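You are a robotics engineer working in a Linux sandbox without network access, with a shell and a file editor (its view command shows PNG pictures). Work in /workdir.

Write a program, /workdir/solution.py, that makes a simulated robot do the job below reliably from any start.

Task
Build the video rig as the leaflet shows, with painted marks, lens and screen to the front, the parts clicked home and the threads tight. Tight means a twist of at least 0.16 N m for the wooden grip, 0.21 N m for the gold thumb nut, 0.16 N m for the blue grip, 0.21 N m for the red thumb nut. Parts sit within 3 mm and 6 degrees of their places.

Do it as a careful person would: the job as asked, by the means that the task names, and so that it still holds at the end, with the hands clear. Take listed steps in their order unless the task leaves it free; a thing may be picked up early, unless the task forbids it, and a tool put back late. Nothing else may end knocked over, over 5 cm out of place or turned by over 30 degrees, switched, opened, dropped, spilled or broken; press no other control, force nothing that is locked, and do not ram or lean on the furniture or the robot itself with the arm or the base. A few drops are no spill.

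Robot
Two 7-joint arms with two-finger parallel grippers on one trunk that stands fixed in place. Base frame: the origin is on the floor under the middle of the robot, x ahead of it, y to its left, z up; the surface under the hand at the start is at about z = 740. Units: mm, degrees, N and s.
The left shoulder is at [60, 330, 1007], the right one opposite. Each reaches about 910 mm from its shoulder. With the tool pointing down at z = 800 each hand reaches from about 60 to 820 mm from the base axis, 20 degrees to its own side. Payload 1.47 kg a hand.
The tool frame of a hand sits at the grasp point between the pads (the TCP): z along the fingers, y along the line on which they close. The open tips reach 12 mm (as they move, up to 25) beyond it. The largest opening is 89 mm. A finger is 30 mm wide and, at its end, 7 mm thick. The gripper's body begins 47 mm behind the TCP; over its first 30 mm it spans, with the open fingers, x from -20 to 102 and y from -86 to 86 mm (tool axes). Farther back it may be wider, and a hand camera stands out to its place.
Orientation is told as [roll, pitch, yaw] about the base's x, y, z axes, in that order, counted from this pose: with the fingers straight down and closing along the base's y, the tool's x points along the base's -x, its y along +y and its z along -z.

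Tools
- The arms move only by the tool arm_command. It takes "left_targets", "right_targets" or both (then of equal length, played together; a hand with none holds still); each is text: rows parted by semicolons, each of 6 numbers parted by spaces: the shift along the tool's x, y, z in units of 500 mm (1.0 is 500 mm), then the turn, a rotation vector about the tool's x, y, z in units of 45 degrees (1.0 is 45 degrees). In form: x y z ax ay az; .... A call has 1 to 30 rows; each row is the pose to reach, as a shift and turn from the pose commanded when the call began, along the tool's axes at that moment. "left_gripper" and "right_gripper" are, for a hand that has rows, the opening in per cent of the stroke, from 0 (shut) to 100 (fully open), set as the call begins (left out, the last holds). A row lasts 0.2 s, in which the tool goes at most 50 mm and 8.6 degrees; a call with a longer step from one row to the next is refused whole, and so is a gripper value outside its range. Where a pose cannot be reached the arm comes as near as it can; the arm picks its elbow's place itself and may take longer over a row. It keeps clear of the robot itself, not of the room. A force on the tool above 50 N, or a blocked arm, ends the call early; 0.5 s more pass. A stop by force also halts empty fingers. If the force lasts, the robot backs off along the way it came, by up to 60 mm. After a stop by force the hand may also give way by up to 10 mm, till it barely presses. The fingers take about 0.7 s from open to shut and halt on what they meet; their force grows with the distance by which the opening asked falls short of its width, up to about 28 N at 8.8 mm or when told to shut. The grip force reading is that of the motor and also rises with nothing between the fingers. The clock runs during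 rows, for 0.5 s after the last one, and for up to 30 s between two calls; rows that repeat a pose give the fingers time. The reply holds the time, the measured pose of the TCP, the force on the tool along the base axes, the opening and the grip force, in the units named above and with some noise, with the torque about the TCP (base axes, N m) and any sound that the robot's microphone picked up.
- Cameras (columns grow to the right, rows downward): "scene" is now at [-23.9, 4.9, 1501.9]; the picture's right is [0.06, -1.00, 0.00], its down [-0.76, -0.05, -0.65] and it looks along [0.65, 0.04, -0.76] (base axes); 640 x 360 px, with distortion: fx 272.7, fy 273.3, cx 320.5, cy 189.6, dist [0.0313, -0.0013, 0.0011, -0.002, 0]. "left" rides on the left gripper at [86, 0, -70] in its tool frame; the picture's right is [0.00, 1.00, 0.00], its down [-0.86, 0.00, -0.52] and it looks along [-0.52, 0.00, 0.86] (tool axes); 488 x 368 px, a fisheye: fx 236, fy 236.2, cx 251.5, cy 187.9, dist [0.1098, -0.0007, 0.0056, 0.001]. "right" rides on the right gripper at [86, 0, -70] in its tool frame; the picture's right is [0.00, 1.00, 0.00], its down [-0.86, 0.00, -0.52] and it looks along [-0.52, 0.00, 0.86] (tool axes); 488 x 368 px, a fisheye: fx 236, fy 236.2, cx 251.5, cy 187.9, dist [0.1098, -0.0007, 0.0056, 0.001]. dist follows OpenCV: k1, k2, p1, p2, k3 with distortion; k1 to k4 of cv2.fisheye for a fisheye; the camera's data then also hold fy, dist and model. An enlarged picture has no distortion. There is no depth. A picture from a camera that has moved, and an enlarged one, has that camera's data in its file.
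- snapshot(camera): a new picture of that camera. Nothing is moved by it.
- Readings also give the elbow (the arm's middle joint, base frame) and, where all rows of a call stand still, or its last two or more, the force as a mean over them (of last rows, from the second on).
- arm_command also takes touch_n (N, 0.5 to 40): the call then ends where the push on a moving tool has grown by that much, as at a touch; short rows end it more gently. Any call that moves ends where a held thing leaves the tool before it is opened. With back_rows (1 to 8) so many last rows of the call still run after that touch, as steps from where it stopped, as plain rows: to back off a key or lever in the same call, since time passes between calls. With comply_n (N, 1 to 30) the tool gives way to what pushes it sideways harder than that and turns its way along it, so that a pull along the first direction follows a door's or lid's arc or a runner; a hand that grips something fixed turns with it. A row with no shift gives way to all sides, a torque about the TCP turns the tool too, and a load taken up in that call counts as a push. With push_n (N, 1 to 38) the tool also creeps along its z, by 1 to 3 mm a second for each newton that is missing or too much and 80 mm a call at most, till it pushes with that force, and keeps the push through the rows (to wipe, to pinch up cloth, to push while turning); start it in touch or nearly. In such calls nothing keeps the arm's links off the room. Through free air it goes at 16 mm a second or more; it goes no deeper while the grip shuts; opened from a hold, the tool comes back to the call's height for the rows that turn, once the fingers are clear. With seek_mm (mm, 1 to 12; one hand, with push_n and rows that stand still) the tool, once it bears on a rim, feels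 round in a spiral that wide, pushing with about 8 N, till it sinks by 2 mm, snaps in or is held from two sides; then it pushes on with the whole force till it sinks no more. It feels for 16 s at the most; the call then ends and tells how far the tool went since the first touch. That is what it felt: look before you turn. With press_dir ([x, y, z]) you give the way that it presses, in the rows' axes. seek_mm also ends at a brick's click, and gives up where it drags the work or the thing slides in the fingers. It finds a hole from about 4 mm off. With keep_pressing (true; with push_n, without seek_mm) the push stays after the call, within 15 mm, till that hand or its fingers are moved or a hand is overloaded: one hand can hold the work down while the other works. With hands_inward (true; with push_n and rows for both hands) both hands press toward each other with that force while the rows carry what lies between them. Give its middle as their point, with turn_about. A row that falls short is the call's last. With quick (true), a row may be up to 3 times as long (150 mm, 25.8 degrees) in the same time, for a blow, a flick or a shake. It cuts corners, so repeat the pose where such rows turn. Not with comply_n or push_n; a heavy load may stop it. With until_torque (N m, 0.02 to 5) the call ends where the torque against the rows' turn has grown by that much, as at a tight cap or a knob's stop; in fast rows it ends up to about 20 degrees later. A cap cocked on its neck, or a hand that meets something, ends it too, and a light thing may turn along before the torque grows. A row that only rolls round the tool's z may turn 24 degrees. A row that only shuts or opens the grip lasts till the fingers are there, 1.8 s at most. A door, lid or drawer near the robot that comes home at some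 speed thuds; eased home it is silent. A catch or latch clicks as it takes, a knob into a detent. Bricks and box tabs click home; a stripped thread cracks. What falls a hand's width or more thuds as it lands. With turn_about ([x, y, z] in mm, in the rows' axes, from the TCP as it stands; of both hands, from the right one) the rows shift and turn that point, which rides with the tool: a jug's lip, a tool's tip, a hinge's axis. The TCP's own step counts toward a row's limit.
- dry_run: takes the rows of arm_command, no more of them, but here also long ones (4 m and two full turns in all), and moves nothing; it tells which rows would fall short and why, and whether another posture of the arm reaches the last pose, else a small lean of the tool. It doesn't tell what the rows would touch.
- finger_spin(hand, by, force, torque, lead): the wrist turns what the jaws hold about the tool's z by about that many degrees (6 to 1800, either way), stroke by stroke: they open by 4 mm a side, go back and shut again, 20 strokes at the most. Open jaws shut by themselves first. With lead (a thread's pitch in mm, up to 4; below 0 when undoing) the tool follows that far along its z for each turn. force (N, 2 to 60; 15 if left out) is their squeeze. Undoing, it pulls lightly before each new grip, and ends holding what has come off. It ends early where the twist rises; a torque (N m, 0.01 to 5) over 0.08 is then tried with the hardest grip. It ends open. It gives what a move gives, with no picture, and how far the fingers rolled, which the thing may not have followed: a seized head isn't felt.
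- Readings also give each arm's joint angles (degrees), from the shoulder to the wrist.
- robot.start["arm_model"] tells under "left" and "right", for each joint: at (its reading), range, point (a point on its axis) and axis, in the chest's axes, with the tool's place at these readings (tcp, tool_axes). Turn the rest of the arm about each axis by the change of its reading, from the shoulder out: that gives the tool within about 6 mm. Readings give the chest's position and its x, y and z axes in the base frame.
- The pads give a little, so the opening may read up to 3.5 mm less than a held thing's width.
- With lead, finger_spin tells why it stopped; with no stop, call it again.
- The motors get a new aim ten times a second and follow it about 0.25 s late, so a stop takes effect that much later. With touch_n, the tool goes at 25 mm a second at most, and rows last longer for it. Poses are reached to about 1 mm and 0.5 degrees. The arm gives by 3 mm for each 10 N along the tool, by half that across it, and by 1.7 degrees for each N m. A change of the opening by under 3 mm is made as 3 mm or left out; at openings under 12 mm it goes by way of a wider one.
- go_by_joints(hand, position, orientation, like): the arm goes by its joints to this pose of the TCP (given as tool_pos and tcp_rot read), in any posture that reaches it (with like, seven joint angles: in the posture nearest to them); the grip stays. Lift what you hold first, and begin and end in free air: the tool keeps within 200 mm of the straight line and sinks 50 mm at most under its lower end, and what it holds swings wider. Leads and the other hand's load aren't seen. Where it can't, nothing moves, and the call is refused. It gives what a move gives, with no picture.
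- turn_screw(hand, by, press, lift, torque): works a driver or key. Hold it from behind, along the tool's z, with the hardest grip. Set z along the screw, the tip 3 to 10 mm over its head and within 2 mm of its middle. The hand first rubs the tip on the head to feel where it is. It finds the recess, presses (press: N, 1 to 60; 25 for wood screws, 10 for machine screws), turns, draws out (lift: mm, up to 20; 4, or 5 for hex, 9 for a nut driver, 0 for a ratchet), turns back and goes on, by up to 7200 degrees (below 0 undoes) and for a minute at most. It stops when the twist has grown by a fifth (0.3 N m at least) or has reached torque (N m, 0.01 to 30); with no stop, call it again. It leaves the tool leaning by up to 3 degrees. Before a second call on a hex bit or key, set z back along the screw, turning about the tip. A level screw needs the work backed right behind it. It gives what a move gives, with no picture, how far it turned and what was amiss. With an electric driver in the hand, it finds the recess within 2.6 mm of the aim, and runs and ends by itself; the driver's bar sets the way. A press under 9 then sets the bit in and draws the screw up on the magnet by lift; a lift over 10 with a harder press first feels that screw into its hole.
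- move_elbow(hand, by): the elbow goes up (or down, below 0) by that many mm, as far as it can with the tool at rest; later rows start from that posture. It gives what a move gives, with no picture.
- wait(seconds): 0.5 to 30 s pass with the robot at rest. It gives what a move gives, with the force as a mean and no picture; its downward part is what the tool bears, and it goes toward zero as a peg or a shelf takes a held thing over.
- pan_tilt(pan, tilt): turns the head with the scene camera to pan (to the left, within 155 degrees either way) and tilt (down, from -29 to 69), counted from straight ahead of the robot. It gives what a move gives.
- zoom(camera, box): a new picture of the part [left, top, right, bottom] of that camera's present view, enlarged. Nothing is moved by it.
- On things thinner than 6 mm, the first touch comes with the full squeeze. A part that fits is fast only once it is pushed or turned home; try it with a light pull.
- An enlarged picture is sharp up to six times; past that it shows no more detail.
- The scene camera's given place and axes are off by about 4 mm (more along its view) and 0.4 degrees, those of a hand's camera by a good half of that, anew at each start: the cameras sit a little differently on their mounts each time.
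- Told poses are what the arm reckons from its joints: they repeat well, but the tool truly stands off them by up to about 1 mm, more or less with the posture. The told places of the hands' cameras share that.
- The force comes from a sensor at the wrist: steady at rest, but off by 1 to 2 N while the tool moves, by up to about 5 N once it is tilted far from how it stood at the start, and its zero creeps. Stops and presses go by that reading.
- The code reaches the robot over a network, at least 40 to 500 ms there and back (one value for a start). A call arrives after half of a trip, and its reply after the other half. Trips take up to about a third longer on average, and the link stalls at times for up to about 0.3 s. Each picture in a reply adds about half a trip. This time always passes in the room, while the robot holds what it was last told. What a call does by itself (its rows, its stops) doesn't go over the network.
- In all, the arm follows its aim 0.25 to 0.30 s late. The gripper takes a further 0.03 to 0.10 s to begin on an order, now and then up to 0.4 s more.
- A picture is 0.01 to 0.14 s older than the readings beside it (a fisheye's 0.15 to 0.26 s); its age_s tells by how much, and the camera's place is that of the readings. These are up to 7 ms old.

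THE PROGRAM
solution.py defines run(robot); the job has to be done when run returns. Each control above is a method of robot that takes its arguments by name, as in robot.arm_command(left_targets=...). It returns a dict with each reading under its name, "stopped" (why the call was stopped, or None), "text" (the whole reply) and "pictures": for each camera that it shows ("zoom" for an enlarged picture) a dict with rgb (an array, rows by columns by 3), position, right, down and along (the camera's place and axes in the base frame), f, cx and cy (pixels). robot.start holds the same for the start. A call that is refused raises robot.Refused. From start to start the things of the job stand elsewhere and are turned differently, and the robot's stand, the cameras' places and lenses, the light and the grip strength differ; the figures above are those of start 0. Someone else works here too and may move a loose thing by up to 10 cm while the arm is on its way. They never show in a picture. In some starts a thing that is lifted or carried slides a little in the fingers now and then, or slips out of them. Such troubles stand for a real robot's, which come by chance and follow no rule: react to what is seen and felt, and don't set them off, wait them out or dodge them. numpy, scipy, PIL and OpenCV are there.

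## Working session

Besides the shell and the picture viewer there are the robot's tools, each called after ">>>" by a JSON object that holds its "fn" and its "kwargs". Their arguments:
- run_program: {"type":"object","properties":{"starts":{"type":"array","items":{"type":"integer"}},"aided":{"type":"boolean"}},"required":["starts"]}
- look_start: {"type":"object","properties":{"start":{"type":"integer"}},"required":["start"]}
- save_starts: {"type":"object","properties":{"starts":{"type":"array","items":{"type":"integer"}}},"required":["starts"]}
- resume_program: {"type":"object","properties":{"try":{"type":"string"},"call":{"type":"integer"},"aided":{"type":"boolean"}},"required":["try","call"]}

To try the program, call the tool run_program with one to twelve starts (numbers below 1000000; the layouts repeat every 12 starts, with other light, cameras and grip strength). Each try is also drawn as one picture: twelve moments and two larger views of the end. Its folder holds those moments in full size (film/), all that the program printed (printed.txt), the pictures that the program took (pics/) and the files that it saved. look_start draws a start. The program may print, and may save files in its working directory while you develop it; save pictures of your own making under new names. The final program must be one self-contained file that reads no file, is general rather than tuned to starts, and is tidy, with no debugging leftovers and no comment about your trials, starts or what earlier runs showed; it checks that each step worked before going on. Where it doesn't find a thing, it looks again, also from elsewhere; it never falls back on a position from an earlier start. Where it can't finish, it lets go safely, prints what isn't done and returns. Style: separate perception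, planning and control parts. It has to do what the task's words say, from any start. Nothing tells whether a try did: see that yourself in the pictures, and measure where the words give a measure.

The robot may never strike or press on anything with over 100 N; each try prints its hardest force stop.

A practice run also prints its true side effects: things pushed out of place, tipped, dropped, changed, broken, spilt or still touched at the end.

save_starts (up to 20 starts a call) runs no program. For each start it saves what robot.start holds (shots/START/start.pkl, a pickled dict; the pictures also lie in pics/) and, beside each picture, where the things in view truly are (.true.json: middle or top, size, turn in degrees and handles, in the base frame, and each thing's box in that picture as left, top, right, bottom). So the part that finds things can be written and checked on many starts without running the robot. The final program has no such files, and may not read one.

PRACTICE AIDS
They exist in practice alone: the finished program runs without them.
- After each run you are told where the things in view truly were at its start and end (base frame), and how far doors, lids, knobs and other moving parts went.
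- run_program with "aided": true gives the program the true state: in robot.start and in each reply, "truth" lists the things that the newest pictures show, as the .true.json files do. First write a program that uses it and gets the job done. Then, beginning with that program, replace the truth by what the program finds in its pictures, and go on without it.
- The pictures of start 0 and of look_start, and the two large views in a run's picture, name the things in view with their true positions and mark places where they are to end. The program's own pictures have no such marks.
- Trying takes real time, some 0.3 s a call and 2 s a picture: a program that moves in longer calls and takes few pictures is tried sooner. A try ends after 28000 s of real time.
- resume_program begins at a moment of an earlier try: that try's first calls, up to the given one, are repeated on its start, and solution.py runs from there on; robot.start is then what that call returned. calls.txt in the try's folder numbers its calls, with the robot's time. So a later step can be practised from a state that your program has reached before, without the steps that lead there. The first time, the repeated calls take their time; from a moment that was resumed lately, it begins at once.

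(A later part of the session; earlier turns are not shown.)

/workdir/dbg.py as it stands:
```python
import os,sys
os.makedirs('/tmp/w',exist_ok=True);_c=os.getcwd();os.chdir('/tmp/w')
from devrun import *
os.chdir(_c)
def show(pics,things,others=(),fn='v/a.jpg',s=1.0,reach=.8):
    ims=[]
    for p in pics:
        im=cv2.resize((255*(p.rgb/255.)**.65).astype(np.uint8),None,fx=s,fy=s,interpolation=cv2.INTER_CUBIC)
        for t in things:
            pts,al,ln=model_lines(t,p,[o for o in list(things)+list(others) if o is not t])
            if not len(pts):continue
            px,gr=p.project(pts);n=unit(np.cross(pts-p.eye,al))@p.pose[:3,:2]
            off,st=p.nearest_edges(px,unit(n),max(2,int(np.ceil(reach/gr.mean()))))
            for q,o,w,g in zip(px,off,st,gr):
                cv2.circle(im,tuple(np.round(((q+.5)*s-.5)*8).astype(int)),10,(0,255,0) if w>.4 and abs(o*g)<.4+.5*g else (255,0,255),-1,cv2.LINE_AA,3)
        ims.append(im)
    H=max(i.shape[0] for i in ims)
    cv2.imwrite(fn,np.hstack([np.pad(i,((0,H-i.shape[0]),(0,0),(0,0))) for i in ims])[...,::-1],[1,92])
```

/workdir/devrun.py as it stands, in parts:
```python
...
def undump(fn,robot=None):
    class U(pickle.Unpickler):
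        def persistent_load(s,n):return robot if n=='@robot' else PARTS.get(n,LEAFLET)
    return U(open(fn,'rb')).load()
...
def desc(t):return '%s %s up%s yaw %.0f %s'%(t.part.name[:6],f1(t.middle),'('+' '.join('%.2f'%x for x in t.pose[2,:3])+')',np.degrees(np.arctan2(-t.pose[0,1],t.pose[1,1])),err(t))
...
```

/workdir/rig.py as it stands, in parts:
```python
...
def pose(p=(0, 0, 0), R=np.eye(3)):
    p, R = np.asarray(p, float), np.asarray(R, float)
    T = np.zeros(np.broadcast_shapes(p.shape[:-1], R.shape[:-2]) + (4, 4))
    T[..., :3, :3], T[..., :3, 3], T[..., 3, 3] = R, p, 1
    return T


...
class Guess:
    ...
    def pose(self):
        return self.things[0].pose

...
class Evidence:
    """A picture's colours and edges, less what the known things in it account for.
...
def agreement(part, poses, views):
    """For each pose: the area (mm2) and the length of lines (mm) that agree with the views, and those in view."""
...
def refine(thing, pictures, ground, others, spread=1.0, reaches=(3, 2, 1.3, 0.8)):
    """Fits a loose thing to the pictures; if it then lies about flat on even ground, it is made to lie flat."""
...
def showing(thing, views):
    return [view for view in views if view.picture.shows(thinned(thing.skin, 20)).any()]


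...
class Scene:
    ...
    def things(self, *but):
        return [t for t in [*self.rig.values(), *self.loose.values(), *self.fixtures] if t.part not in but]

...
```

```bash
cd /workdir && sed -n 300,535p src/e_finding.py; cat r1.py
```

```text
    reach = min(1, 60 / shape.radius)
    scale = np.r_[1.5 + 0.04 * (shape.high - shape.low), reach * np.array([0, 0, 8] if part.fixed else [7, 7, 8])]
    best = distinct(part, rated, seeds, 22)

    def moved(parents, steps):
        parents = np.broadcast_to(parents, steps.shape[:-1] + (4, 4)).reshape(-1, 4, 4)
        steps = steps.reshape(-1, 6)
        poses = turned(parents @ pose(steps[:, :3]), steps[:, 3:], apply(parents, shape.middle[None])[:, 0])
        lift = ground.clearance(part, poses)
        poses = shifted(poses, np.outer(np.where(part.fixed | (lift < 3), -lift, -1), Z))
        return poses, merits(part, poses, views, ground)

    for size in (1, 1, 0.8, 0.7, 0.6, 0.45, 0.35, 0.25) if best else ():
        parents = np.array([T for _, T in best])
        steps = random.normal(0, size, (len(best), brood, 6)) * scale
        steps[:, ::3, 3:5] = 0
        poses, merit = moved(parents[:, None], steps)
        order = np.argsort(-merit.reshape(-1, brood), axis=1)
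        blends, blend_merit = moved(parents, np.take_along_axis(steps, order[:, :5, None], 1).mean(1))
        first = order[:, 0] + brood * np.arange(len(best))
        families = zip(best, zip(merit[first], poses[first]), zip(blend_merit, blends))
        best = distinct(part, [max(family, key=lambda pair: pair[0]) for family in families], int(keep + 0.7 * seeds * size ** 2), 15)
    return [T for merit, T in best[:keep] if merit > 0.6 * best[0][0]]


def distinct(part, rated, most, degrees):
    """The best of (merit, pose) pairs, leaving out those that lie near a better one."""
    kept, centred = [], pose(part.shape.middle)
    for merit, T in sorted(rated, key=lambda pair: -pair[0]):
        if kept:
            apart, turn = gap(np.array([K for _, K in kept])[:, None] @ part.spins @ centred, T @ centred)
            if ((apart < 4 + 0.15 * part.shape.radius) & (turn < degrees)).any():
                continue
        kept.append((merit, T))
        if len(kept) == most:
            break
    return kept


def mark_shown(thing, views, others=()):
    """From -1 to 1: do the views show the part's mark where this pose has it? 0 if none of them would."""
    part = thing.part
    if part.mark is None:
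        return 0.0
    limits, colour, share = part.mark
    grid = np.array(list(itertools.product(*(np.linspace(a[0], a[-1], 12 if len(a) > 1 else 1) for a in limits))))
    body = max(set(part.shape.colours) - {None, colour}, key=part.shape.colours.count)
    total, weight = 0.0, 0.5
    for T, view in itertools.product(thing.pose @ part.spins, views):
        picture, points, normal = view.picture, apply(T, grid), T[:3, :3] @ part.mark_normal
        slant = angle(picture.eye - points[0], normal)
        seen = picture.shows(points) & (slant < 70)
        seen[seen] = unhidden(points[seen] + 0.3 * normal, picture.eye, [thing, *others])
        if seen.mean() > 0.3:
            pixels, grain = picture.project(points[seen])
            where = tuple(np.round(pixels).astype(int).T[::-1])
            if colour:
                found = np.mean(view.distance(colour, where, 0.15) < view.distance(body, where, 0.15))
            else:
                tones = view.tones[where].astype(float)
                found = np.mean(np.linalg.norm(tones - np.median(tones, 0), axis=1) > 0.22)
            trust = seen.mean() * np.cos(np.radians(slant)) / grain.mean()
            total, weight = total + trust * np.clip(3 * found / share - 1, -1, 1), weight + trust
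    return total / weight


def refine(thing, pictures, ground, others, spread=1.0, reaches=(3, 2, 1.3, 0.8)):
    """Fits a loose thing to the pictures; if it then lies about flat on even ground, it is made to lie flat."""
    part = thing.part
    turn = spread * min(8, 300 / part.shape.radius)
    guess = Guess([thing], [4 * spread, 4 * spread, 2.5 * spread, turn, turn, turn])
    if not part.fixed:
        fit_edges([guess], pictures, others, reaches)
    down, leaning = nearest_face(part, guess.pose)
    flat = ground.settled(part, turned(guess.pose, aligning(guess.pose[:3, :3] @ down, -Z), guess.things[0].middle))
    under = apply(flat, feet(part))
    even = np.ptp(ground.height(under)) < 0.7
    if part.fixed or even and np.abs(under - apply(guess.pose, feet(part)))[:, 2].max() < 2.2 and leaning < 5:
        guess = Guess([Thing(part, flat)], [3 * spread, 3 * spread, 0.5, 0.2, 0.2, turn])
        fit_edges([guess], pictures, others, reaches if part.fixed else reaches[-2:])
    return guess


@dataclass(eq=False)
class Sighting:
    thing: Thing
    merit: float
    quality: float      # near 1 if colours and lines agree throughout
    area: float         # how much of its colours was in view


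def overlaps(thing, others):
    """Whether a thing would take up the room of another."""
    points = thinned(thing.skin, 150)
    return any(np.mean(other.part.shape.distance(apply(inv(other.pose), points)) < -2) > 0.1 for other in others
               if np.linalg.norm(other.middle - thing.middle) < other.part.shape.radius + thing.part.shape.radius)


def showing(thing, views):
    return [view for view in views if view.picture.shows(thinned(thing.skin, 20)).any()]


def sighting_at(part, T, views, ground, known, spread=1.5):
    """The sighting that a fit from this pose leads to, or None if that is no good."""
    views = showing(Thing(part, T), views)
    guess = refine(Thing(part, T), [view.picture for view in views], ground, known, spread, (5, 4, 3, 2, 1.3, 0.8))
    area, _, faces, _ = agreement(part, guess.pose[None], views)[:, 0]
    quality = 0.6 * guess.support + 0.4 * area / max(faces, 1.0)
    if quality < 0.35 or overlaps(guess.things[0], known):
        return None
    merit = merits(part, guess.pose[None], views, ground)[0] + guess.seen * (guess.support - 0.4)
    return Sighting(guess.things[0], merit + 0.15 * abs(merit) * mark_shown(guess.things[0], views, known), quality, area)


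def best_sighting(part, poses, views, ground, known):
    return max(filter(None, (sighting_at(part, T, views, ground, known) for T in poses)), key=lambda s: s.merit, default=None)


def find(part, views, ground, known, region):
    """The best sighting of a loose part in the region, or None."""
    return best_sighting(part, polished(part, rough_poses(part, views, ground, region), views, ground), views, ground, known)


def reconsider(thing, views, ground, known, favour=1.0):
    """The best sighting of a part where this one lies, among all the ways in which it could lie there."""
    part, views = thing.part, showing(thing, views)
    rated = [pair for down in [down for down, _ in part.faces] + list(sphere(12))
             for pair in tried_poses(part, views, ground, thing.middle, down, 0.04)]
    best = best_sighting(part, polished(part, rated, views, ground, 70, 6), views, ground, known)
    kept = sighting_at(part, thing.pose, views, ground, known)
    if kept and (best is None or favour * kept.merit > best.merit):
        best = kept
    if best and part.lookalikes:
        poses = best.thing.pose @ part.lookalikes
        poses = shifted(poses, np.outer(ground.clearance(part, best.thing.pose) - ground.clearance(part, poses), Z))
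        other = best_sighting(part, poses[np.argsort(-merits(part, poses, views, ground))[:3]], views, ground, known)
        if other and other.merit > best.merit * (favour if best is kept else 1):
            best = other
    return best


def find_upright(part, views, ground, known, region):
    """The same for a big thing that stands upright and faces the robot."""
    rated = grid_poses(part, views, ground, region, 14, range(-30, 31, 10))
    return best_sighting(part, polished(part, rated, views, ground), views, ground, known)


def find_all(parts, views, ground, known, region):
    """Finds several parts, the surest first, so that none is mistaken for another one of its colour."""
    found, sightings, fresh = [], dict.fromkeys(parts), set()
    while sightings:
        best = max(filter(None, sightings.values()), key=lambda s: s.quality + 0.15 * np.log(max(s.merit, 1)), default=None)
        doubtful = [part for part in sightings if part not in fresh]
        if best is not None:
            area, _, faces, _ = agreement(best.thing.part, best.thing.pose[None], views)[:, 0]
            changed = abs(area - best.area) > 0.1 * faces or best.quality < 0.55
            doubtful = [part for part in doubtful if part is best.thing.part and changed]
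        for part in doubtful:
            sightings[part] = find(part, views, ground, [*known, *found], region)
        fresh.update(doubtful)
        if doubtful:
            continue
        if best is None:
            break
        del sightings[best.thing.part]
        fresh.clear()
        best = reconsider(best.thing, views, ground, [*known, *found]) or best
        best.thing.pictures = tuple(view.picture for view in showing(best.thing, views))
        found.append(best.thing)
        for view in views:
            view.claim(best.thing)
    return found


def find_clutter(views, ground, known, region, pitch=3.0):
    """Points on the stands, and on any unknown thing: where no view shows the ground and some show something else."""
    xs, ys = (np.arange(low, high, pitch) for low, high in region)
    grid = np.dstack(np.meshgrid(xs, ys, indexing="ij"))
    floor, stands, strangers, points = ground.height(grid), True, True, []
    for height in (5, 10, 15, 23, 33, 45, 59, 75):
        counts = 0
        for view in views:
            layers = np.dstack([view.open & (view.novelty <= 16), view.open & (view.novelty > 16), view.stands])
            on_table, on_mat = (view.from_above(layers, xs, ys, ground.level + height + extra) for extra in (0, MAT_THICKNESS))
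            counts = counts + (np.where((floor > ground.level)[..., None], on_mat, on_table) > 0.6)
        bare, strange, wooden = np.moveaxis(counts, 2, 0)
        stands = stands & (bare == 0) & (wooden > 0) & (height < 16) & (ground.inside_mat(grid) > 3)
        stands &= cv2.blur(stands.astype(np.float32), (3, 3)) > 0.3
        strangers = strangers & (bare == 0) & (strange > 1)
        strangers = cv2.morphologyEx(strangers.view(np.uint8), cv2.MORPH_OPEN, np.ones((5, 5))) > 0
        points.append(np.c_[grid[stands | strangers], floor[stands | strangers] + height])
    points = np.vstack(points)
    for thing in known:
        points = points[thing.part.shape.distance(apply(inv(thing.pose), points)) > 3]
    return points


def around(point, radius):
    return (point[0] - radius, point[0] + radius), (point[1] - radius, point[1] + radius)


def plate_in(picture, ground, rough):
    """The base plate's pose as this one picture has it, or None."""
    guesses = []
    rated = grid_poses(PLATE, [Evidence(picture)], ground, around(rough.pose[:3, 3], 24), 2, rotvec(rough.pose[:3, :3])[2:])
    for _, T in distinct(PLATE, rated, 1, 10) + rated[10:50:20]:
        guesses.append(Guess([Thing(PLATE, T)], [8, 8, 8, 0.7, 0.7, 2]))
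        fit_edges(guesses[-1:], [picture], reaches=(6, 5, 4, 3, 2, 1.3, 1, 0.8), sway=0.01)
    best = max(guesses, key=lambda guess: guess.support * guess.seen)
    return best.pose if best.support > 0.6 and best.seen > 900 else None


def calibrate(sightings, level):
    """From (picture, plate pose in it) pairs: the plate's pose, and how each camera really sits on its mount."""
    cameras = ("scene",) + HANDS
    first = sightings[-1][1]

    def unpack(x):
        plate = pose((*(first[:2, 3] + x[:2]), level + MAT_THICKNESS + x[2]), rot(x[3] * Z))
        return plate, {c: pose(m[:3], rot(m[3:])) for c, m in zip(cameras, x[4:].reshape(3, 6))}

    def misses(x):
        plate, mounts = unpack(x)
        result = [x / [50, 50, 1.2, 200, 4, 4, 8, 0.4, 0.4, 0.4, *[2.5, 2.5, 5, 0.25, 0.25, 0.25] * 2]]
        for picture, seen in sightings:
            a, b = inv(picture.pose) @ seen, inv(picture.told @ mounts[picture.camera]) @ plate
            ray = unit(a[:3, 3])
            miss = np.r_[(a - b)[:3, 3] @ frame_along(ray), rotvec(a[:3, :3] @ b[:3, :3].T) @ frame_along(ray)]
            result.append(miss / ([0.2, 0.2, 2, 0.25, 0.25, 0.05] if picture.camera == "scene" else [0.4, 0.4, 0.6, 0.15, 0.15, 0.12]))
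        return np.concatenate(result)

    start = np.r_[0, 0, 0, rotvec(first[:3, :3])[2], np.zeros(18)]
    return unpack(least_squares(misses, start, loss="soft_l1", f_scale=2).x)
from dbg import *
import glob
for fn in sys.argv[1:]:
  for f in sorted(glob.glob('runs/'+fn+'*')):
    o=undump(f);t0=time.time();kind=f.split('_')[-1][:4]
    if kind=='look':
        thing,pics,ground,others=o[:4]
        mk=lambda ps:[Evidence(p,ground,[t for t in others if t.part is not PLATE]) for p in ps]
        v=mk(pics);r=rig.recheck(thing,v,mk(o[4]) if len(o)>5 else [],ground,others)
        print(f[5:],desc(thing),'->',r and desc(r),r and (f1([mark_shown(Thing(r.part,r.pose@T),v,others) for T in r.part.twins]),facing(r,v,others)[1]),'%.1fs'%(time.time()-t0))
    if kind=='hand':
        thing,tool,pics,others=o[:4];v=[Evidence(p) for p in pics];g=fit_in_hand(thing,tool,v,others)
        print(f[5:],thing.part.name,'sup %.2f'%g.support,f1(gap(g.pose,thing.pose)),f1([mark_shown(Thing(thing.part,g.pose@T),v,others) for T in thing.part.twins]),'%.1fs'%(time.time()-t0))
    if kind=='seat':
        thing,seat,pics,others=o[:4];v=[Evidence(p) for p in pics];g=fit_at_seat(thing,seat,v,others)
        print(f[5:],thing.part.name,g and ('sup %.2f'%g.support,f1(misfit(g.things[0],seat))),'%.1fs'%(time.time()-t0))
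```

```bash
cd /workdir && cat src/e_tracking.py
```

```text
# ======================================================================================================
# Perception: keeping track of things
# ======================================================================================================

MARK_UNKNOWN, MARK_INFERRED, MARK_SEEN = range(3)


def recheck(thing, fresh, earlier, ground, others):
    """A loose thing as fresh views show it at about the same place, or None; earlier views help unless it has moved."""
    for views in [fresh + earlier] * bool(earlier) + [fresh]:
        best = reconsider(thing, views, ground, others, 1.12)
        latest = best if views is fresh else best and sighting_at(thing.part, best.thing.pose, fresh, ground, others, 0.4)
        if latest and latest.quality > max(0.5, best.quality - 0.22) and np.less(gap(latest.thing.pose, best.thing.pose), (4, 5)).all():
            return Thing(thing.part, latest.thing.pose, tuple(view.picture for view in showing(latest.thing, views))[:7])
    return None


def facing(thing, views, others):
    """Of the poses that differ only by the place of its mark, the one that the views bear out; and how sure that is."""
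    poses = thing.pose @ thing.part.twins
    shown = np.array([mark_shown(Thing(thing.part, T), views, others) for T in poses])
    best = shown.argmax() if shown.max() > shown[0] + 0.2 else 0
    lead = shown[best] - np.delete(shown, best).max(initial=-1)
    return poses[best], MARK_SEEN if shown[best] > 0.5 else MARK_INFERRED if lead > 0.45 else MARK_UNKNOWN


def colour_areas(thing, views, others):
    """How much of the thing's faces in view has its colours, and how much is in view."""
    shape, areas = thing.part.shape, np.zeros(2)
    for view in views:
        picture = view.picture
        points, piece, area = shape.surface(frame_along(apply(inv(thing.pose), picture.eye) - shape.middle), shape.radius / 16, True)
        points = apply(thing.pose, points)
        seen = picture.shows(points)
        seen[seen] = unhidden(points[seen], picture.eye, others)
        pixels, colours = np.round(picture.project(points[seen])[0]).astype(int), np.array(shape.colours, object)[piece[seen]]
        for colour in set(colours) - {None}:
            own = pixels[colours == colour]
            areas += area * np.array([np.sum(view.distance(colour, (own[:, 1], own[:, 0]), 0.055) < 16), len(own)])
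    return areas


def colours_shown(thing, views, others):
    alike, area = colour_areas(thing, views, others)
    return alike / (area + 10)


def fit_in_hand(thing, tool, views, others):
    """A guess of a held thing, fitted to the views; it may have slid or swung between the pads."""
    part, frame = thing.part, tool @ pose(12 * Z)
    firm, loose, scale = [1.2, 0.4, 1.2, 0.8, 2.5, 0.8], [4, 0.4, 4, 0.8, 6, 0.8], 0.2 * part.shape.radius + 2
    random = np.random.default_rng(0)
    steps = random.normal(0, 1, (2400, 6)) * [4, 0, 4, 0, 11, 0] * random.uniform(0.3, 1.4, (2400, 1))
    steps[::2, :3] -= np.outer(random.uniform(0, 28, 1200), unit(tool[2, :3] * [1, 0, 1]))
    poses = Guess([thing], loose, frame).motion(steps) @ thing.pose
    area, length, _, lines = agreement(part, poses, views)
    likely = [T for _, T in distinct(part, zip(area / scale + length - 0.1 * lines, poses), 4, 6)]
    rated = []
    for favour, spread, T in [(1.12, firm, thing.pose), (1.05, loose, thing.pose)] + [(1.0, loose, T) for T in likely]:
        guess = Guess([Thing(part, T)], spread, frame)
        fit_edges([guess], [view.picture for view in views], others, (4, 3, 2, 1.3, 0.8))
        alike, area = colour_areas(guess.things[0], views, others)
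        merit = favour * ((2.5 * alike - 1.5 * area) / scale + 2 * guess.seen * (guess.support - 0.4))
        rated.append((merit, guess.support + alike / (area + 10), guess))
    best, kept = (max(some, key=lambda rating: rating[0]) for some in (rated, rated[:2]))
    return (kept if kept[1] > best[1] - 0.05 else best)[2]


def fit_rig(scene, pictures, others):
    """Fits the rig as one body, if it is about where it was; tells whether it is."""
    plate, guesses = scene.rig[PLATE].pose, []
    for offset in itertools.product((0, -6, 6), (0, -6, 6), [0]):
        things = [Thing(thing.part, shifted(thing.pose, offset)) for thing in scene.rig.values()]
        guesses.append(Guess(things, [4, 4, 0.3, 0.1, 0.1, 1.5], plate))
        fit_edges(guesses[-1:], pictures, others, (4, 3, 2, 1.3, 0.8))
        if guesses[-1].support > 0.62:
            break
    best = max(guesses, key=lambda guess: guess.support - 0.02 * min(np.linalg.norm(guess.moved[:2]), 6))
    found = best.support > 0.3 + 0.03 * min(np.linalg.norm(best.moved[:2]), 6)
    if found:
        scene.move_rig(best.pose)
    return found


def fit_pair(held, parent, pictures, others):
    """Fits a guess of a part together with the thing that takes it, so that their relation is exact; returns its seat."""
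    seat = parent.pose @ pose(held.things[0].part.seat)
    holder = Guess([parent], [0.8, 0.8, 0.5, 0.3, 0.3, 0.7], seat)
    fit_edges([held, holder], pictures, others, (1.6, 1.2, 0.8, 0.8))
    return holder.pose @ pose(held.things[0].part.seat)


def fit_at_seat(thing, seat, views, others):
    """A guess of a part that was left in this pose at its seat, and may have sunk in; None if it is not seen there."""
    part, rated = thing.part, []
    seats = seat @ part.spins
    seat = seats[gap(seats, thing.pose)[1].argmin()]
    top = np.clip(thing.pose[2, 3] - seat[2, 3], 0, part.entry)
    starts = [shifted(seat, height * Z) for height in np.arange(0, top + 5, 4)] + [thing.pose]
    for favour, spread, T in [(0.05, [0.8, 0.8, 0.6, 1, 1, 1], seat)] + [(0, [1.5, 1.5, 3, 2, 2, 2], T) for T in starts]:
        guess = Guess([Thing(part, T)], spread)
        fit_edges([guess], [view.picture for view in views], others, (3, 2, 1.3, 0.8))
        shown = colours_shown(guess.things[0], views, others)
        if min(guess.support, shown) > 0.45:
            rated.append((guess.support + shown + favour, guess))
    rating, guess = max(rated, key=lambda pair: pair[0], default=(0, None))
    return guess if rating > 1.1 else None


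def misfit(thing, seat):
    """How far a part is beside its seat and above it, and by how many degrees it is turned."""
    part = thing.part
    turn = angle(thing.pose[:3, 2], seat[:3, 2]) if part.turns == ROUND else gap(seat @ part.spins, thing.pose)[1].min()
    return np.linalg.norm(thing.pose[:2, 3] - seat[:2, 3]), thing.pose[2, 3] - seat[2, 3], turn


def in_mouth(thing, seat):
    """Whether a part sits in its seat, so that a push or a turn would drive it home."""
    return np.less(misfit(thing, seat), (3.5, (thing.part.entry + thing.part.travel) / (1 + bool(thing.part.travel)) + 1, 7)).all()


def whole_rig(scene):
    """What has been built so far as one part, in the base plate's frame."""
    back = inv(scene.rig[PLATE].pose)
    return Part("rig", [(apply(back @ thing.pose, points), colour)
                        for thing in scene.rig.values() for points, colour in thing.part.model], fixed=True)
```

```bash
cd /workdir && cat dbg.py; cat > q1.py <<'EOF'
from dbg import *
import glob
for fn in sys.argv[1:]:
  for f in sorted(glob.glob('runs/'+fn+'*look*')):
    o=undump(f);thing,pics,ground,others=o[:4]
    for le in (0,.33):
        v=[Evidence(p,ground,[t for t in others if t.part is not PLATE],le) for p in pics]
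        part=thing.part
        vs=showing(thing,v)
        g=refine(thing,[x.picture for x in vs],ground,others,1.5,(5,4,3,2,1.3,.8))
        area,ln,faces,lines=agreement(part,g.pose[None],vs)[:,0]
        print(f[5:],le,part.name,'sup %.2f seen %.0f area %.0f/%.0f lines %.0f/%.0f q %.2f'%(g.support,g.seen,area,faces,ln,lines,.6*g.support+.4*area/max(faces,1)),desc(g.things[0]))
EOF
python3 q1.py 028_start25/k/0641 028_start25/k/0670 028_start25/k/0674 028_start25/k/0851 028_start25/k/0835 028_start25/k/0081; ls runs/028_start25/k | grep -E "^0[6-9]" | tr '\n' ' '
```

```text
import os,sys
os.makedirs('/tmp/w',exist_ok=True);_c=os.getcwd();os.chdir('/tmp/w')
from devrun import *
os.chdir(_c)
def show(pics,things,others=(),fn='v/a.jpg',s=1.0,reach=.8):
    ims=[]
    for p in pics:
        im=cv2.resize((255*(p.rgb/255.)**.65).astype(np.uint8),None,fx=s,fy=s,interpolation=cv2.INTER_CUBIC)
        for t in things:
            pts,al,ln=model_lines(t,p,[o for o in list(things)+list(others) if o is not t])
            if not len(pts):continue
            px,gr=p.project(pts);n=unit(np.cross(pts-p.eye,al))@p.pose[:3,:2]
            off,st=p.nearest_edges(px,unit(n),max(2,int(np.ceil(reach/gr.mean()))))
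            for q,o,w,g in zip(px,off,st,gr):
                cv2.circle(im,tuple(np.round(((q+.5)*s-.5)*8).astype(int)),10,(0,255,0) if w>.4 and abs(o*g)<.4+.5*g else (255,0,255),-1,cv2.LINE_AA,3)
        ims.append(im)
    H=max(i.shape[0] for i in ims)
    cv2.imwrite(fn,np.hstack([np.pad(i,((0,H-i.shape[0]),(0,0),(0,0))) for i in ims])[...,::-1],[1,92])
028_start25/k/0641_look.pkl 0 top bar sup 0.63 seen 3504 area 218/6872 lines 1729/3613 q 0.39 top ba (440.6 -135.6 753.3) up(-1.00 -0.00 -0.00) yaw 180 
028_start25/k/0641_look.pkl 0.33 top bar sup 0.63 seen 3504 area 654/6872 lines 1729/3613 q 0.42 top ba (440.6 -135.6 753.3) up(-1.00 -0.00 -0.00) yaw 180 
028_start25/k/0670_look.pkl 0 top bar sup 0.77 seen 6434 area 2215/14544 lines 3192/6549 q 0.52 top ba (440.5 -136.4 751.9) up(-1.00 -0.01 -0.01) yaw -180 
028_start25/k/0670_look.pkl 0.33 top bar sup 0.77 seen 6434 area 2940/14544 lines 3192/6549 q 0.54 top ba (440.5 -136.4 751.9) up(-1.00 -0.01 -0.01) yaw -180 
028_start25/k/0674_look.pkl 0 top bar sup 0.64 seen 3947 area 77/8455 lines 1805/4108 q 0.39 top ba (440.9 -135.8 753.4) up(-1.00 -0.00 -0.00) yaw 180 
028_start25/k/0674_look.pkl 0.33 top bar sup 0.64 seen 3947 area 546/8455 lines 1805/4108 q 0.41 top ba (440.9 -135.8 753.4) up(-1.00 -0.00 -0.00) yaw 180 
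028_start25/k/0851_look.pkl 0 top bar sup 0.70 seen 3289 area 186/8876 lines 1579/3518 q 0.43 top ba (394.7 -361.5 752.4) up(-1.00 0.01 -0.05) yaw 30 
028_start25/k/0851_look.pkl 0.33 top bar sup 0.70 seen 3289 area 542/8876 lines 1579/3518 q 0.44 top ba (394.7 -361.5 752.4) up(-1.00 0.01 -0.05) yaw 30 
028_start25/k/0835_look.pkl 0 top bar sup 0.79 seen 2702 area 1005/5340 lines 1703/2822 q 0.55 top ba (440.8 -136.4 753.2) up(-1.00 -0.01 -0.08) yaw 180 
028_start25/k/0835_look.pkl 0.33 top bar sup 0.79 seen 2702 area 1367/5340 lines 1703/2822 q 0.57 top ba (440.8 -136.4 753.2) up(-1.00 -0.01 -0.08) yaw 180 
028_start25/k/0081_look.pkl 0 top bar sup 0.72 seen 4234 area 7417/12257 lines 2262/4368 q 0.67 top ba (503.0 25.3 758.2) up(0.03 -0.00 1.00) yaw 171 
028_start25/k/0081_look.pkl 0.33 top bar sup 0.72 seen 4234 area 7911/12257 lines 2262/4368 q 0.69 top ba (503.0 25.3 758.2) up(0.03 -0.00 1.00) yaw 171 
0600_hand.pkl 0610_look.pkl 0618_hand.pkl 0621_hand.pkl 0635_seat.pkl 0641_look.pkl 0670_look.pkl 0674_look.pkl 0713_look.pkl 0744_look.pkl 0773_look.pkl 0806_look.pkl 0831_look.pkl 0835_look.pkl 0843_hand.pkl 0851_look.pkl 0881_look.pkl 0885_look.pkl 0912_look.pkl 0943_look.pkl 0970_look.pkl 0974_look.pkl 0997_look.pkl 
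```

```bash
cd /workdir && awk '$1>=2150' runs/028_start25/log.txt | cut -c1-190 | head -48; tail -5 runs/028_start25/log.txt | cut -c1-200; sed -n 150,270p src/a_common.py
```

```text
2152    r r21  (299.8 -620.0 1060.1) (0.3 0.1 129.9) F (-1.5 0.8 -0.8)  w 88.8
2153  recheck top ba (395.7 -361.1 751.1) up(-1.00 -0.00 -0.00) yaw -150 err(2.7 3.1 -2.8) moved(3.1) v7/4
2153  facing (0.6 -0.5) 2
2153 PLAN top bar right y 22.0 lean 60/30 to (365.0 0.0 740.6) cost 8.8 centre (-7.3 161.0 20.2)
2155    r r19 gripper=37.1 (405.3 -541.0 797.5) (-0.6 60.3 -150.6) F (0.1 1.1 -1.6)  w 32.8
2157  recheck top ba (395.3 -360.9 752.3) up(-1.00 -0.00 -0.00) yaw -150 err(2.3 3.3 -1.7) moved(1.2) v7/7
2157  facing (0.7 -0.7) 2
2158    r r1  (421.2 -531.2 787.2) (-0.7 60.2 -150.8) F (0.0 1.0 -1.5)  w 32.8
2159    r r8 touch_n=4 (449.7 -515.3 768.8) (0.1 60.0 -149.9) F (0.1 1.1 -1.2)  w 32.8
2160    r r1 gripper=13.5 (449.5 -515.2 768.9) (0.1 60.0 -149.9) F (0.2 1.6 -1.1)  w 22.4
2161    r r4 touch_n=7.0 (449.8 -515.6 797.0) (0.2 60.0 -149.8) F (-0.1 1.3 -4.0)  w 22.8
2163    r r30  (362.2 76.0 1118.6) (15.8 -29.0 -23.2) F (-1.6 1.4 -3.5)  w 23.2
2165    r r16  (348.5 161.2 810.6) (-0.5 -29.6 0.3) F (-1.9 0.8 -1.9)  w 22.8
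2167  inhand sup 0.51 seen 1652 d (-2.7 1.0 20.9) (-1.6 2.9 -0.0) doubt (0.7 0.3 0.7 0.2 0.5 0.1) err(2.0 -3.0 -1.3)
2169    r r6  (335.0 161.0 821.3) (-1.3 -33.3 -0.2) F (-2.1 1.2 -1.9)  w 22.4
2171  inhand sup 0.48 seen 1971 d (6.2 1.0 3.1) (-1.0 3.8 0.5) doubt (0.5 0.3 0.7 0.2 0.5 0.1) err(0.3 -3.2 2.2)
2173    r r6  (350.0 -18.7 821.6) (-2.6 -36.4 0.4) F (-2.0 1.4 -3.4)  w 22.4
2175  inhand sup 0.45 seen 1553 d (5.2 0.1 1.3) (-0.3 13.5 0.1) doubt (0.6 0.3 0.8 0.2 0.4 0.1) err(-1.1 -2.8 2.6)
2176    r r5 touch_n=4 (343.3 -17.5 793.6) (-4.4 -50.5 2.4) F (-1.3 1.8 -2.2)  w 22.4
2177    r r8 touch_n=2.5 (342.8 -18.5 784.4) (-4.3 -50.6 1.9) F (-1.5 2.0 -2.1)  w 22.4
2178    r r1 gripper=37.1 (342.8 -18.5 784.5) (-4.2 -50.1 1.9) F (-1.8 1.6 -1.2)  w 32.8
2179    r r4  (297.2 -16.5 822.6) (-4.2 -50.0 1.8) F (-1.7 1.5 -1.1)  w 32.8
2179 PLAN top bar left x 28.0 lean 0/0 final cost 1.2 centre (0.0 0.0 6.0)
2179 TROUBLE in go : there is no clear way for the hand
2179 PLAN top bar left y 22.0 lean 0/0 final cost 1.2 centre (-0.0 0.0 18.0)
2179 TROUBLE in go : there is no clear way for the hand
2179 PLAN top bar left x 22.0 lean 0/0 final cost 1.2 centre (0.0 0.0 18.0)
2179 TROUBLE in go : there is no clear way for the hand
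2179 PLAN top bar right x 28.0 lean 0/0 final cost 1.3 centre (0.0 0.0 6.0)
2179 TROUBLE in go : there is no clear way for the hand
2179 PLAN top bar right y 22.0 lean 0/0 final cost 1.3 centre (-0.0 0.0 18.0)
2179 TROUBLE in go : there is no clear way for the hand
2179 PLAN top bar right x 22.0 lean 0/0 final cost 1.3 centre (0.0 0.0 18.0)
2179 TROUBLE in go : there is no clear way for the hand
2179 PLAN top bar right x 28.0 lean 0/0 final cost 1.6 centre (0.0 0.0 6.0)
2179 TROUBLE in go : there is no clear way for the hand
2179 PLAN top bar right x 22.0 lean 0/0 final cost 1.6 centre (0.0 0.0 18.0)
2179 TROUBLE in go : there is no clear way for the hand
2179 PLAN top bar left x 28.0 lean 0/0 final cost 1.7 centre (0.0 0.0 6.0)
2179 TROUBLE in go : there is no clear way for the hand
2179 PLAN top bar left x 22.0 lean 0/0 final cost 1.7 centre (0.0 0.0 18.0)
2179 TROUBLE in go : there is no clear way for the hand
2179 PLAN top bar left y 22.0 lean 15/15 final cost 2.4 centre (-0.2 0.0 19.3)
2179 TROUBLE in go : there is no clear way for the hand
2179 PLAN top bar left y 22.0 lean 15/15 final cost 2.4 centre (-4.8 0.0 20.3)
2179 TROUBLE in go : there is no clear way for the hand
2179 PLAN top bar left x 22.0 lean 15/15 final cost 2.4 centre (0.0 4.8 20.3)
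2179 TROUBLE in go : there is no clear way for the hand
2179 TROUBLE in go : there is no clear way for the hand
2179 TROUBLE in go : there is no clear way for the hand
2179 TROUBLE in go : there is no clear way for the hand
2179 TROUBLE in go : there is no clear way for the hand
2179 HOME False (100.6 0.1)
        self.pieces = [pieces[i] for i in np.argsort(flat, kind="stable")]
        self.solids = len(pieces) - sum(flat)
        self.colours = [c for _, c in self.pieces]
        self.vertices = np.vstack([v for v, _ in self.pieces[:self.solids]])
        self.low, self.high = self.vertices.min(0), self.vertices.max(0)
        self.middle = (self.low + self.high) / 2
        self.radius = np.linalg.norm(self.vertices - self.middle, axis=1).max()
        planes, edges = [], []
        for index, (v, _) in enumerate(self.pieces):
            own_planes, own_edges = self._hull(v) if index < self.solids else self._patch(v)
            planes.append(own_planes)
            edges += [(v[a], v[b], index, m, n) for a, b, m, n in own_edges]
        self.planes = np.vstack(planes).astype(np.float32)
        self.starts = np.cumsum([0] + [len(p) for p in planes])
        self._sample_edges(edges, max(1.2, self.radius / 80))

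    @staticmethod
    def _hull(v):
        hull = ConvexHull(v)
        normals = hull.equations[:, :3]
        edges = []
        for i, j in zip(*np.nonzero(hull.neighbors > np.arange(len(normals))[:, None])):
            other = hull.neighbors[i, j]
            if normals[i] @ normals[other] < 0.9995:
                edges.append((*np.delete(hull.simplices[i], j), normals[i], normals[other]))
        return hull.equations[np.unique(hull.equations.round(3) + 0.0, axis=0, return_index=True)[1]], edges

    @staticmethod
    def _patch(v):
        axes = np.linalg.svd(v - v.mean(0))[2]
        hull = ConvexHull(v @ axes[:2].T)
        level = v[0] @ axes[2]
        planes = np.vstack([np.c_[hull.equations[:, :2] @ axes[:2], hull.equations[:, 2]],
                            [*axes[2], -level - 0.1], [*-axes[2], level - 0.1]])
        return planes, [(a, b, axes[2], -axes[2]) for a, b in hull.simplices]

    def _sample_edges(self, edges, pitch):
        """Keeps points on the creases, on the borders of colours and on the facets of round faces."""
        a, b, piece, m, n = (np.array(column) for column in zip(*edges))
        length = np.linalg.norm(b - a, axis=1)
        counts = np.maximum(1, np.round(length / pitch)).astype(int)
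        k = np.repeat(np.arange(len(a)), counts)
        share = np.concatenate([(np.arange(c) + 0.5) / c for c in counts])
        points, along, piece, m, n = a[k] + share[:, None] * (b - a)[k], unit(b - a)[k], piece[k], m[k], n[k]
        across = np.cross(along, m)
        inside = np.array([self.depths(points + 0.25 * (np.cos(t) * m + np.sin(t) * across)) < 1e-3
                           for t in (np.arange(16) + 0.5) * np.pi / 8])
        filled = inside.any(2).sum(0)
        colours = np.array([str(c) for c in self.colours])
        two_tone = (inside.any(0) & (colours[:self.solids] != colours[piece][:, None])).any(1)
        crease = np.sum(m * n, 1) < 0.85
        sharp = crease & ((np.abs(filled - 8) > 1) | two_tone) | (piece >= self.solids)
        keep = (filled < 15) & (sharp | ~crease & (filled <= 8))
        self.edge_points, self.edge_along, self.edge_length = points[keep], along[keep], (length / counts)[k][keep]
        self.edge_faces, self.edge_sharp = np.stack([m, n], 1)[keep], sharp[keep]

    def depths(self, points):
        """How far each point is outside each solid piece (a lower bound; negative inside)."""
        planes = self.planes[:self.starts[self.solids]]
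        heights = np.asarray(points, np.float32) @ planes[:, :3].T + planes[:, 3]
        return np.maximum.reduceat(heights, self.starts[:self.solids], axis=1)

    def distance(self, points):
        return self.depths(points).min(1)

    def cast(self, origins, directions, painted=False):
        """Where each ray enters each piece; inf if it misses."""
        count = len(self.pieces) if painted else self.solids
        planes, starts = self.planes[:self.starts[count]], self.starts[:count]
        heights = np.atleast_2d(origins).astype(np.float32) @ planes[:, :3].T + planes[:, 3]
        slopes = np.atleast_2d(directions).astype(np.float32) @ planes[:, :3].T
        slopes[slopes == 0] = 1e-9
        t = -heights / slopes
        entry = np.maximum.reduceat(np.where(slopes < 0, t, np.float32(-np.inf)), starts, axis=1)
        leave = np.minimum.reduceat(np.where(slopes > 0, t, np.float32(np.inf)), starts, axis=1)
        return np.where((entry < leave) & (leave > 0), entry, np.inf)

    def scan(self, R, pitch, painted=False):
        """A depth map, seen against the z of R: its two scales, the heights (nan if empty), the pieces hit."""
        corners = self.vertices @ R
        low, high = corners.min(0), corners.max(0)
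        us, vs = (np.linspace(a + 0.2, b - 0.2, int((b - a) / pitch) + 2) for a, b in zip(low[:2], high[:2]))
        origins = np.array(list(itertools.product(us, vs, [high[2] + 1]))) @ R.T
        entry = np.vstack([self.cast(chunk, -R[:, 2], painted) for chunk in np.array_split(origins, len(origins) // 2000 + 1)])
        heights = np.where(np.isfinite(entry.min(1)), high[2] + 1 - entry.min(1), np.nan)
        return us, vs, heights.reshape(len(us), -1), entry.argmin(1).reshape(len(us), -1)

    def surface(self, R, pitch, painted=False):
        """The points seen against the z of R, the piece of each and the area that each stands for."""
        us, vs, heights, piece = self.scan(R, pitch, painted)
        i, j = np.nonzero(np.isfinite(heights))
        area = (us[-1] - us[0]) * (vs[-1] - vs[0]) / heights.size
        return np.c_[us[i], vs[j], heights[i, j]] @ R.T, piece[i, j], area

    @cached_property
    def skin(self):
        """Points all over the outside, for checking clearances."""
        sides = [self.surface(frame_along(d), 3.5)[0] for d in (X, -X, Y, -Y, Z, -Z)]
        points = np.vstack([self.vertices, self.edge_points[self.edge_sharp][::2]] + sides)
        return points[np.sort(np.unique(np.floor(points / 1.5), axis=0, return_index=True)[1])]

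    def hides(self, points, eye):
        """Which points this shape hides from the eye."""
        rays = unit(eye - points)
        offset = self.middle - points
        ahead = np.sum(offset * rays, 1)
        near = (np.sum(offset ** 2, 1) - ahead ** 2 < self.radius ** 2) & (ahead > -self.radius)
        hidden = np.zeros(len(points), bool)
        if near.any():
            entry = self.cast(points[near] + 0.6 * rays[near], rays[near]).min(1)
            hidden[near] = entry < np.linalg.norm(eye - points[near], axis=1)
        return hidden

    def visible_edges(self, eye, most=500):
        """Indices of edge samples that make a line in a picture from the eye, and the length of each."""
        facing = np.einsum("nkj,nj->nk", self.edge_faces, eye - self.edge_points) > 0
        index = np.nonzero(np.where(self.edge_sharp, facing.any(1), facing[:, 0] != facing[:, 1]))[0]
        step = len(index) // most + 1
        index = index[::step]
        index = index[~self.hides(self.edge_points[index] + 0.1 * self.edge_faces[index].sum(1), eye)]
        return index, self.edge_length[index] * step
```

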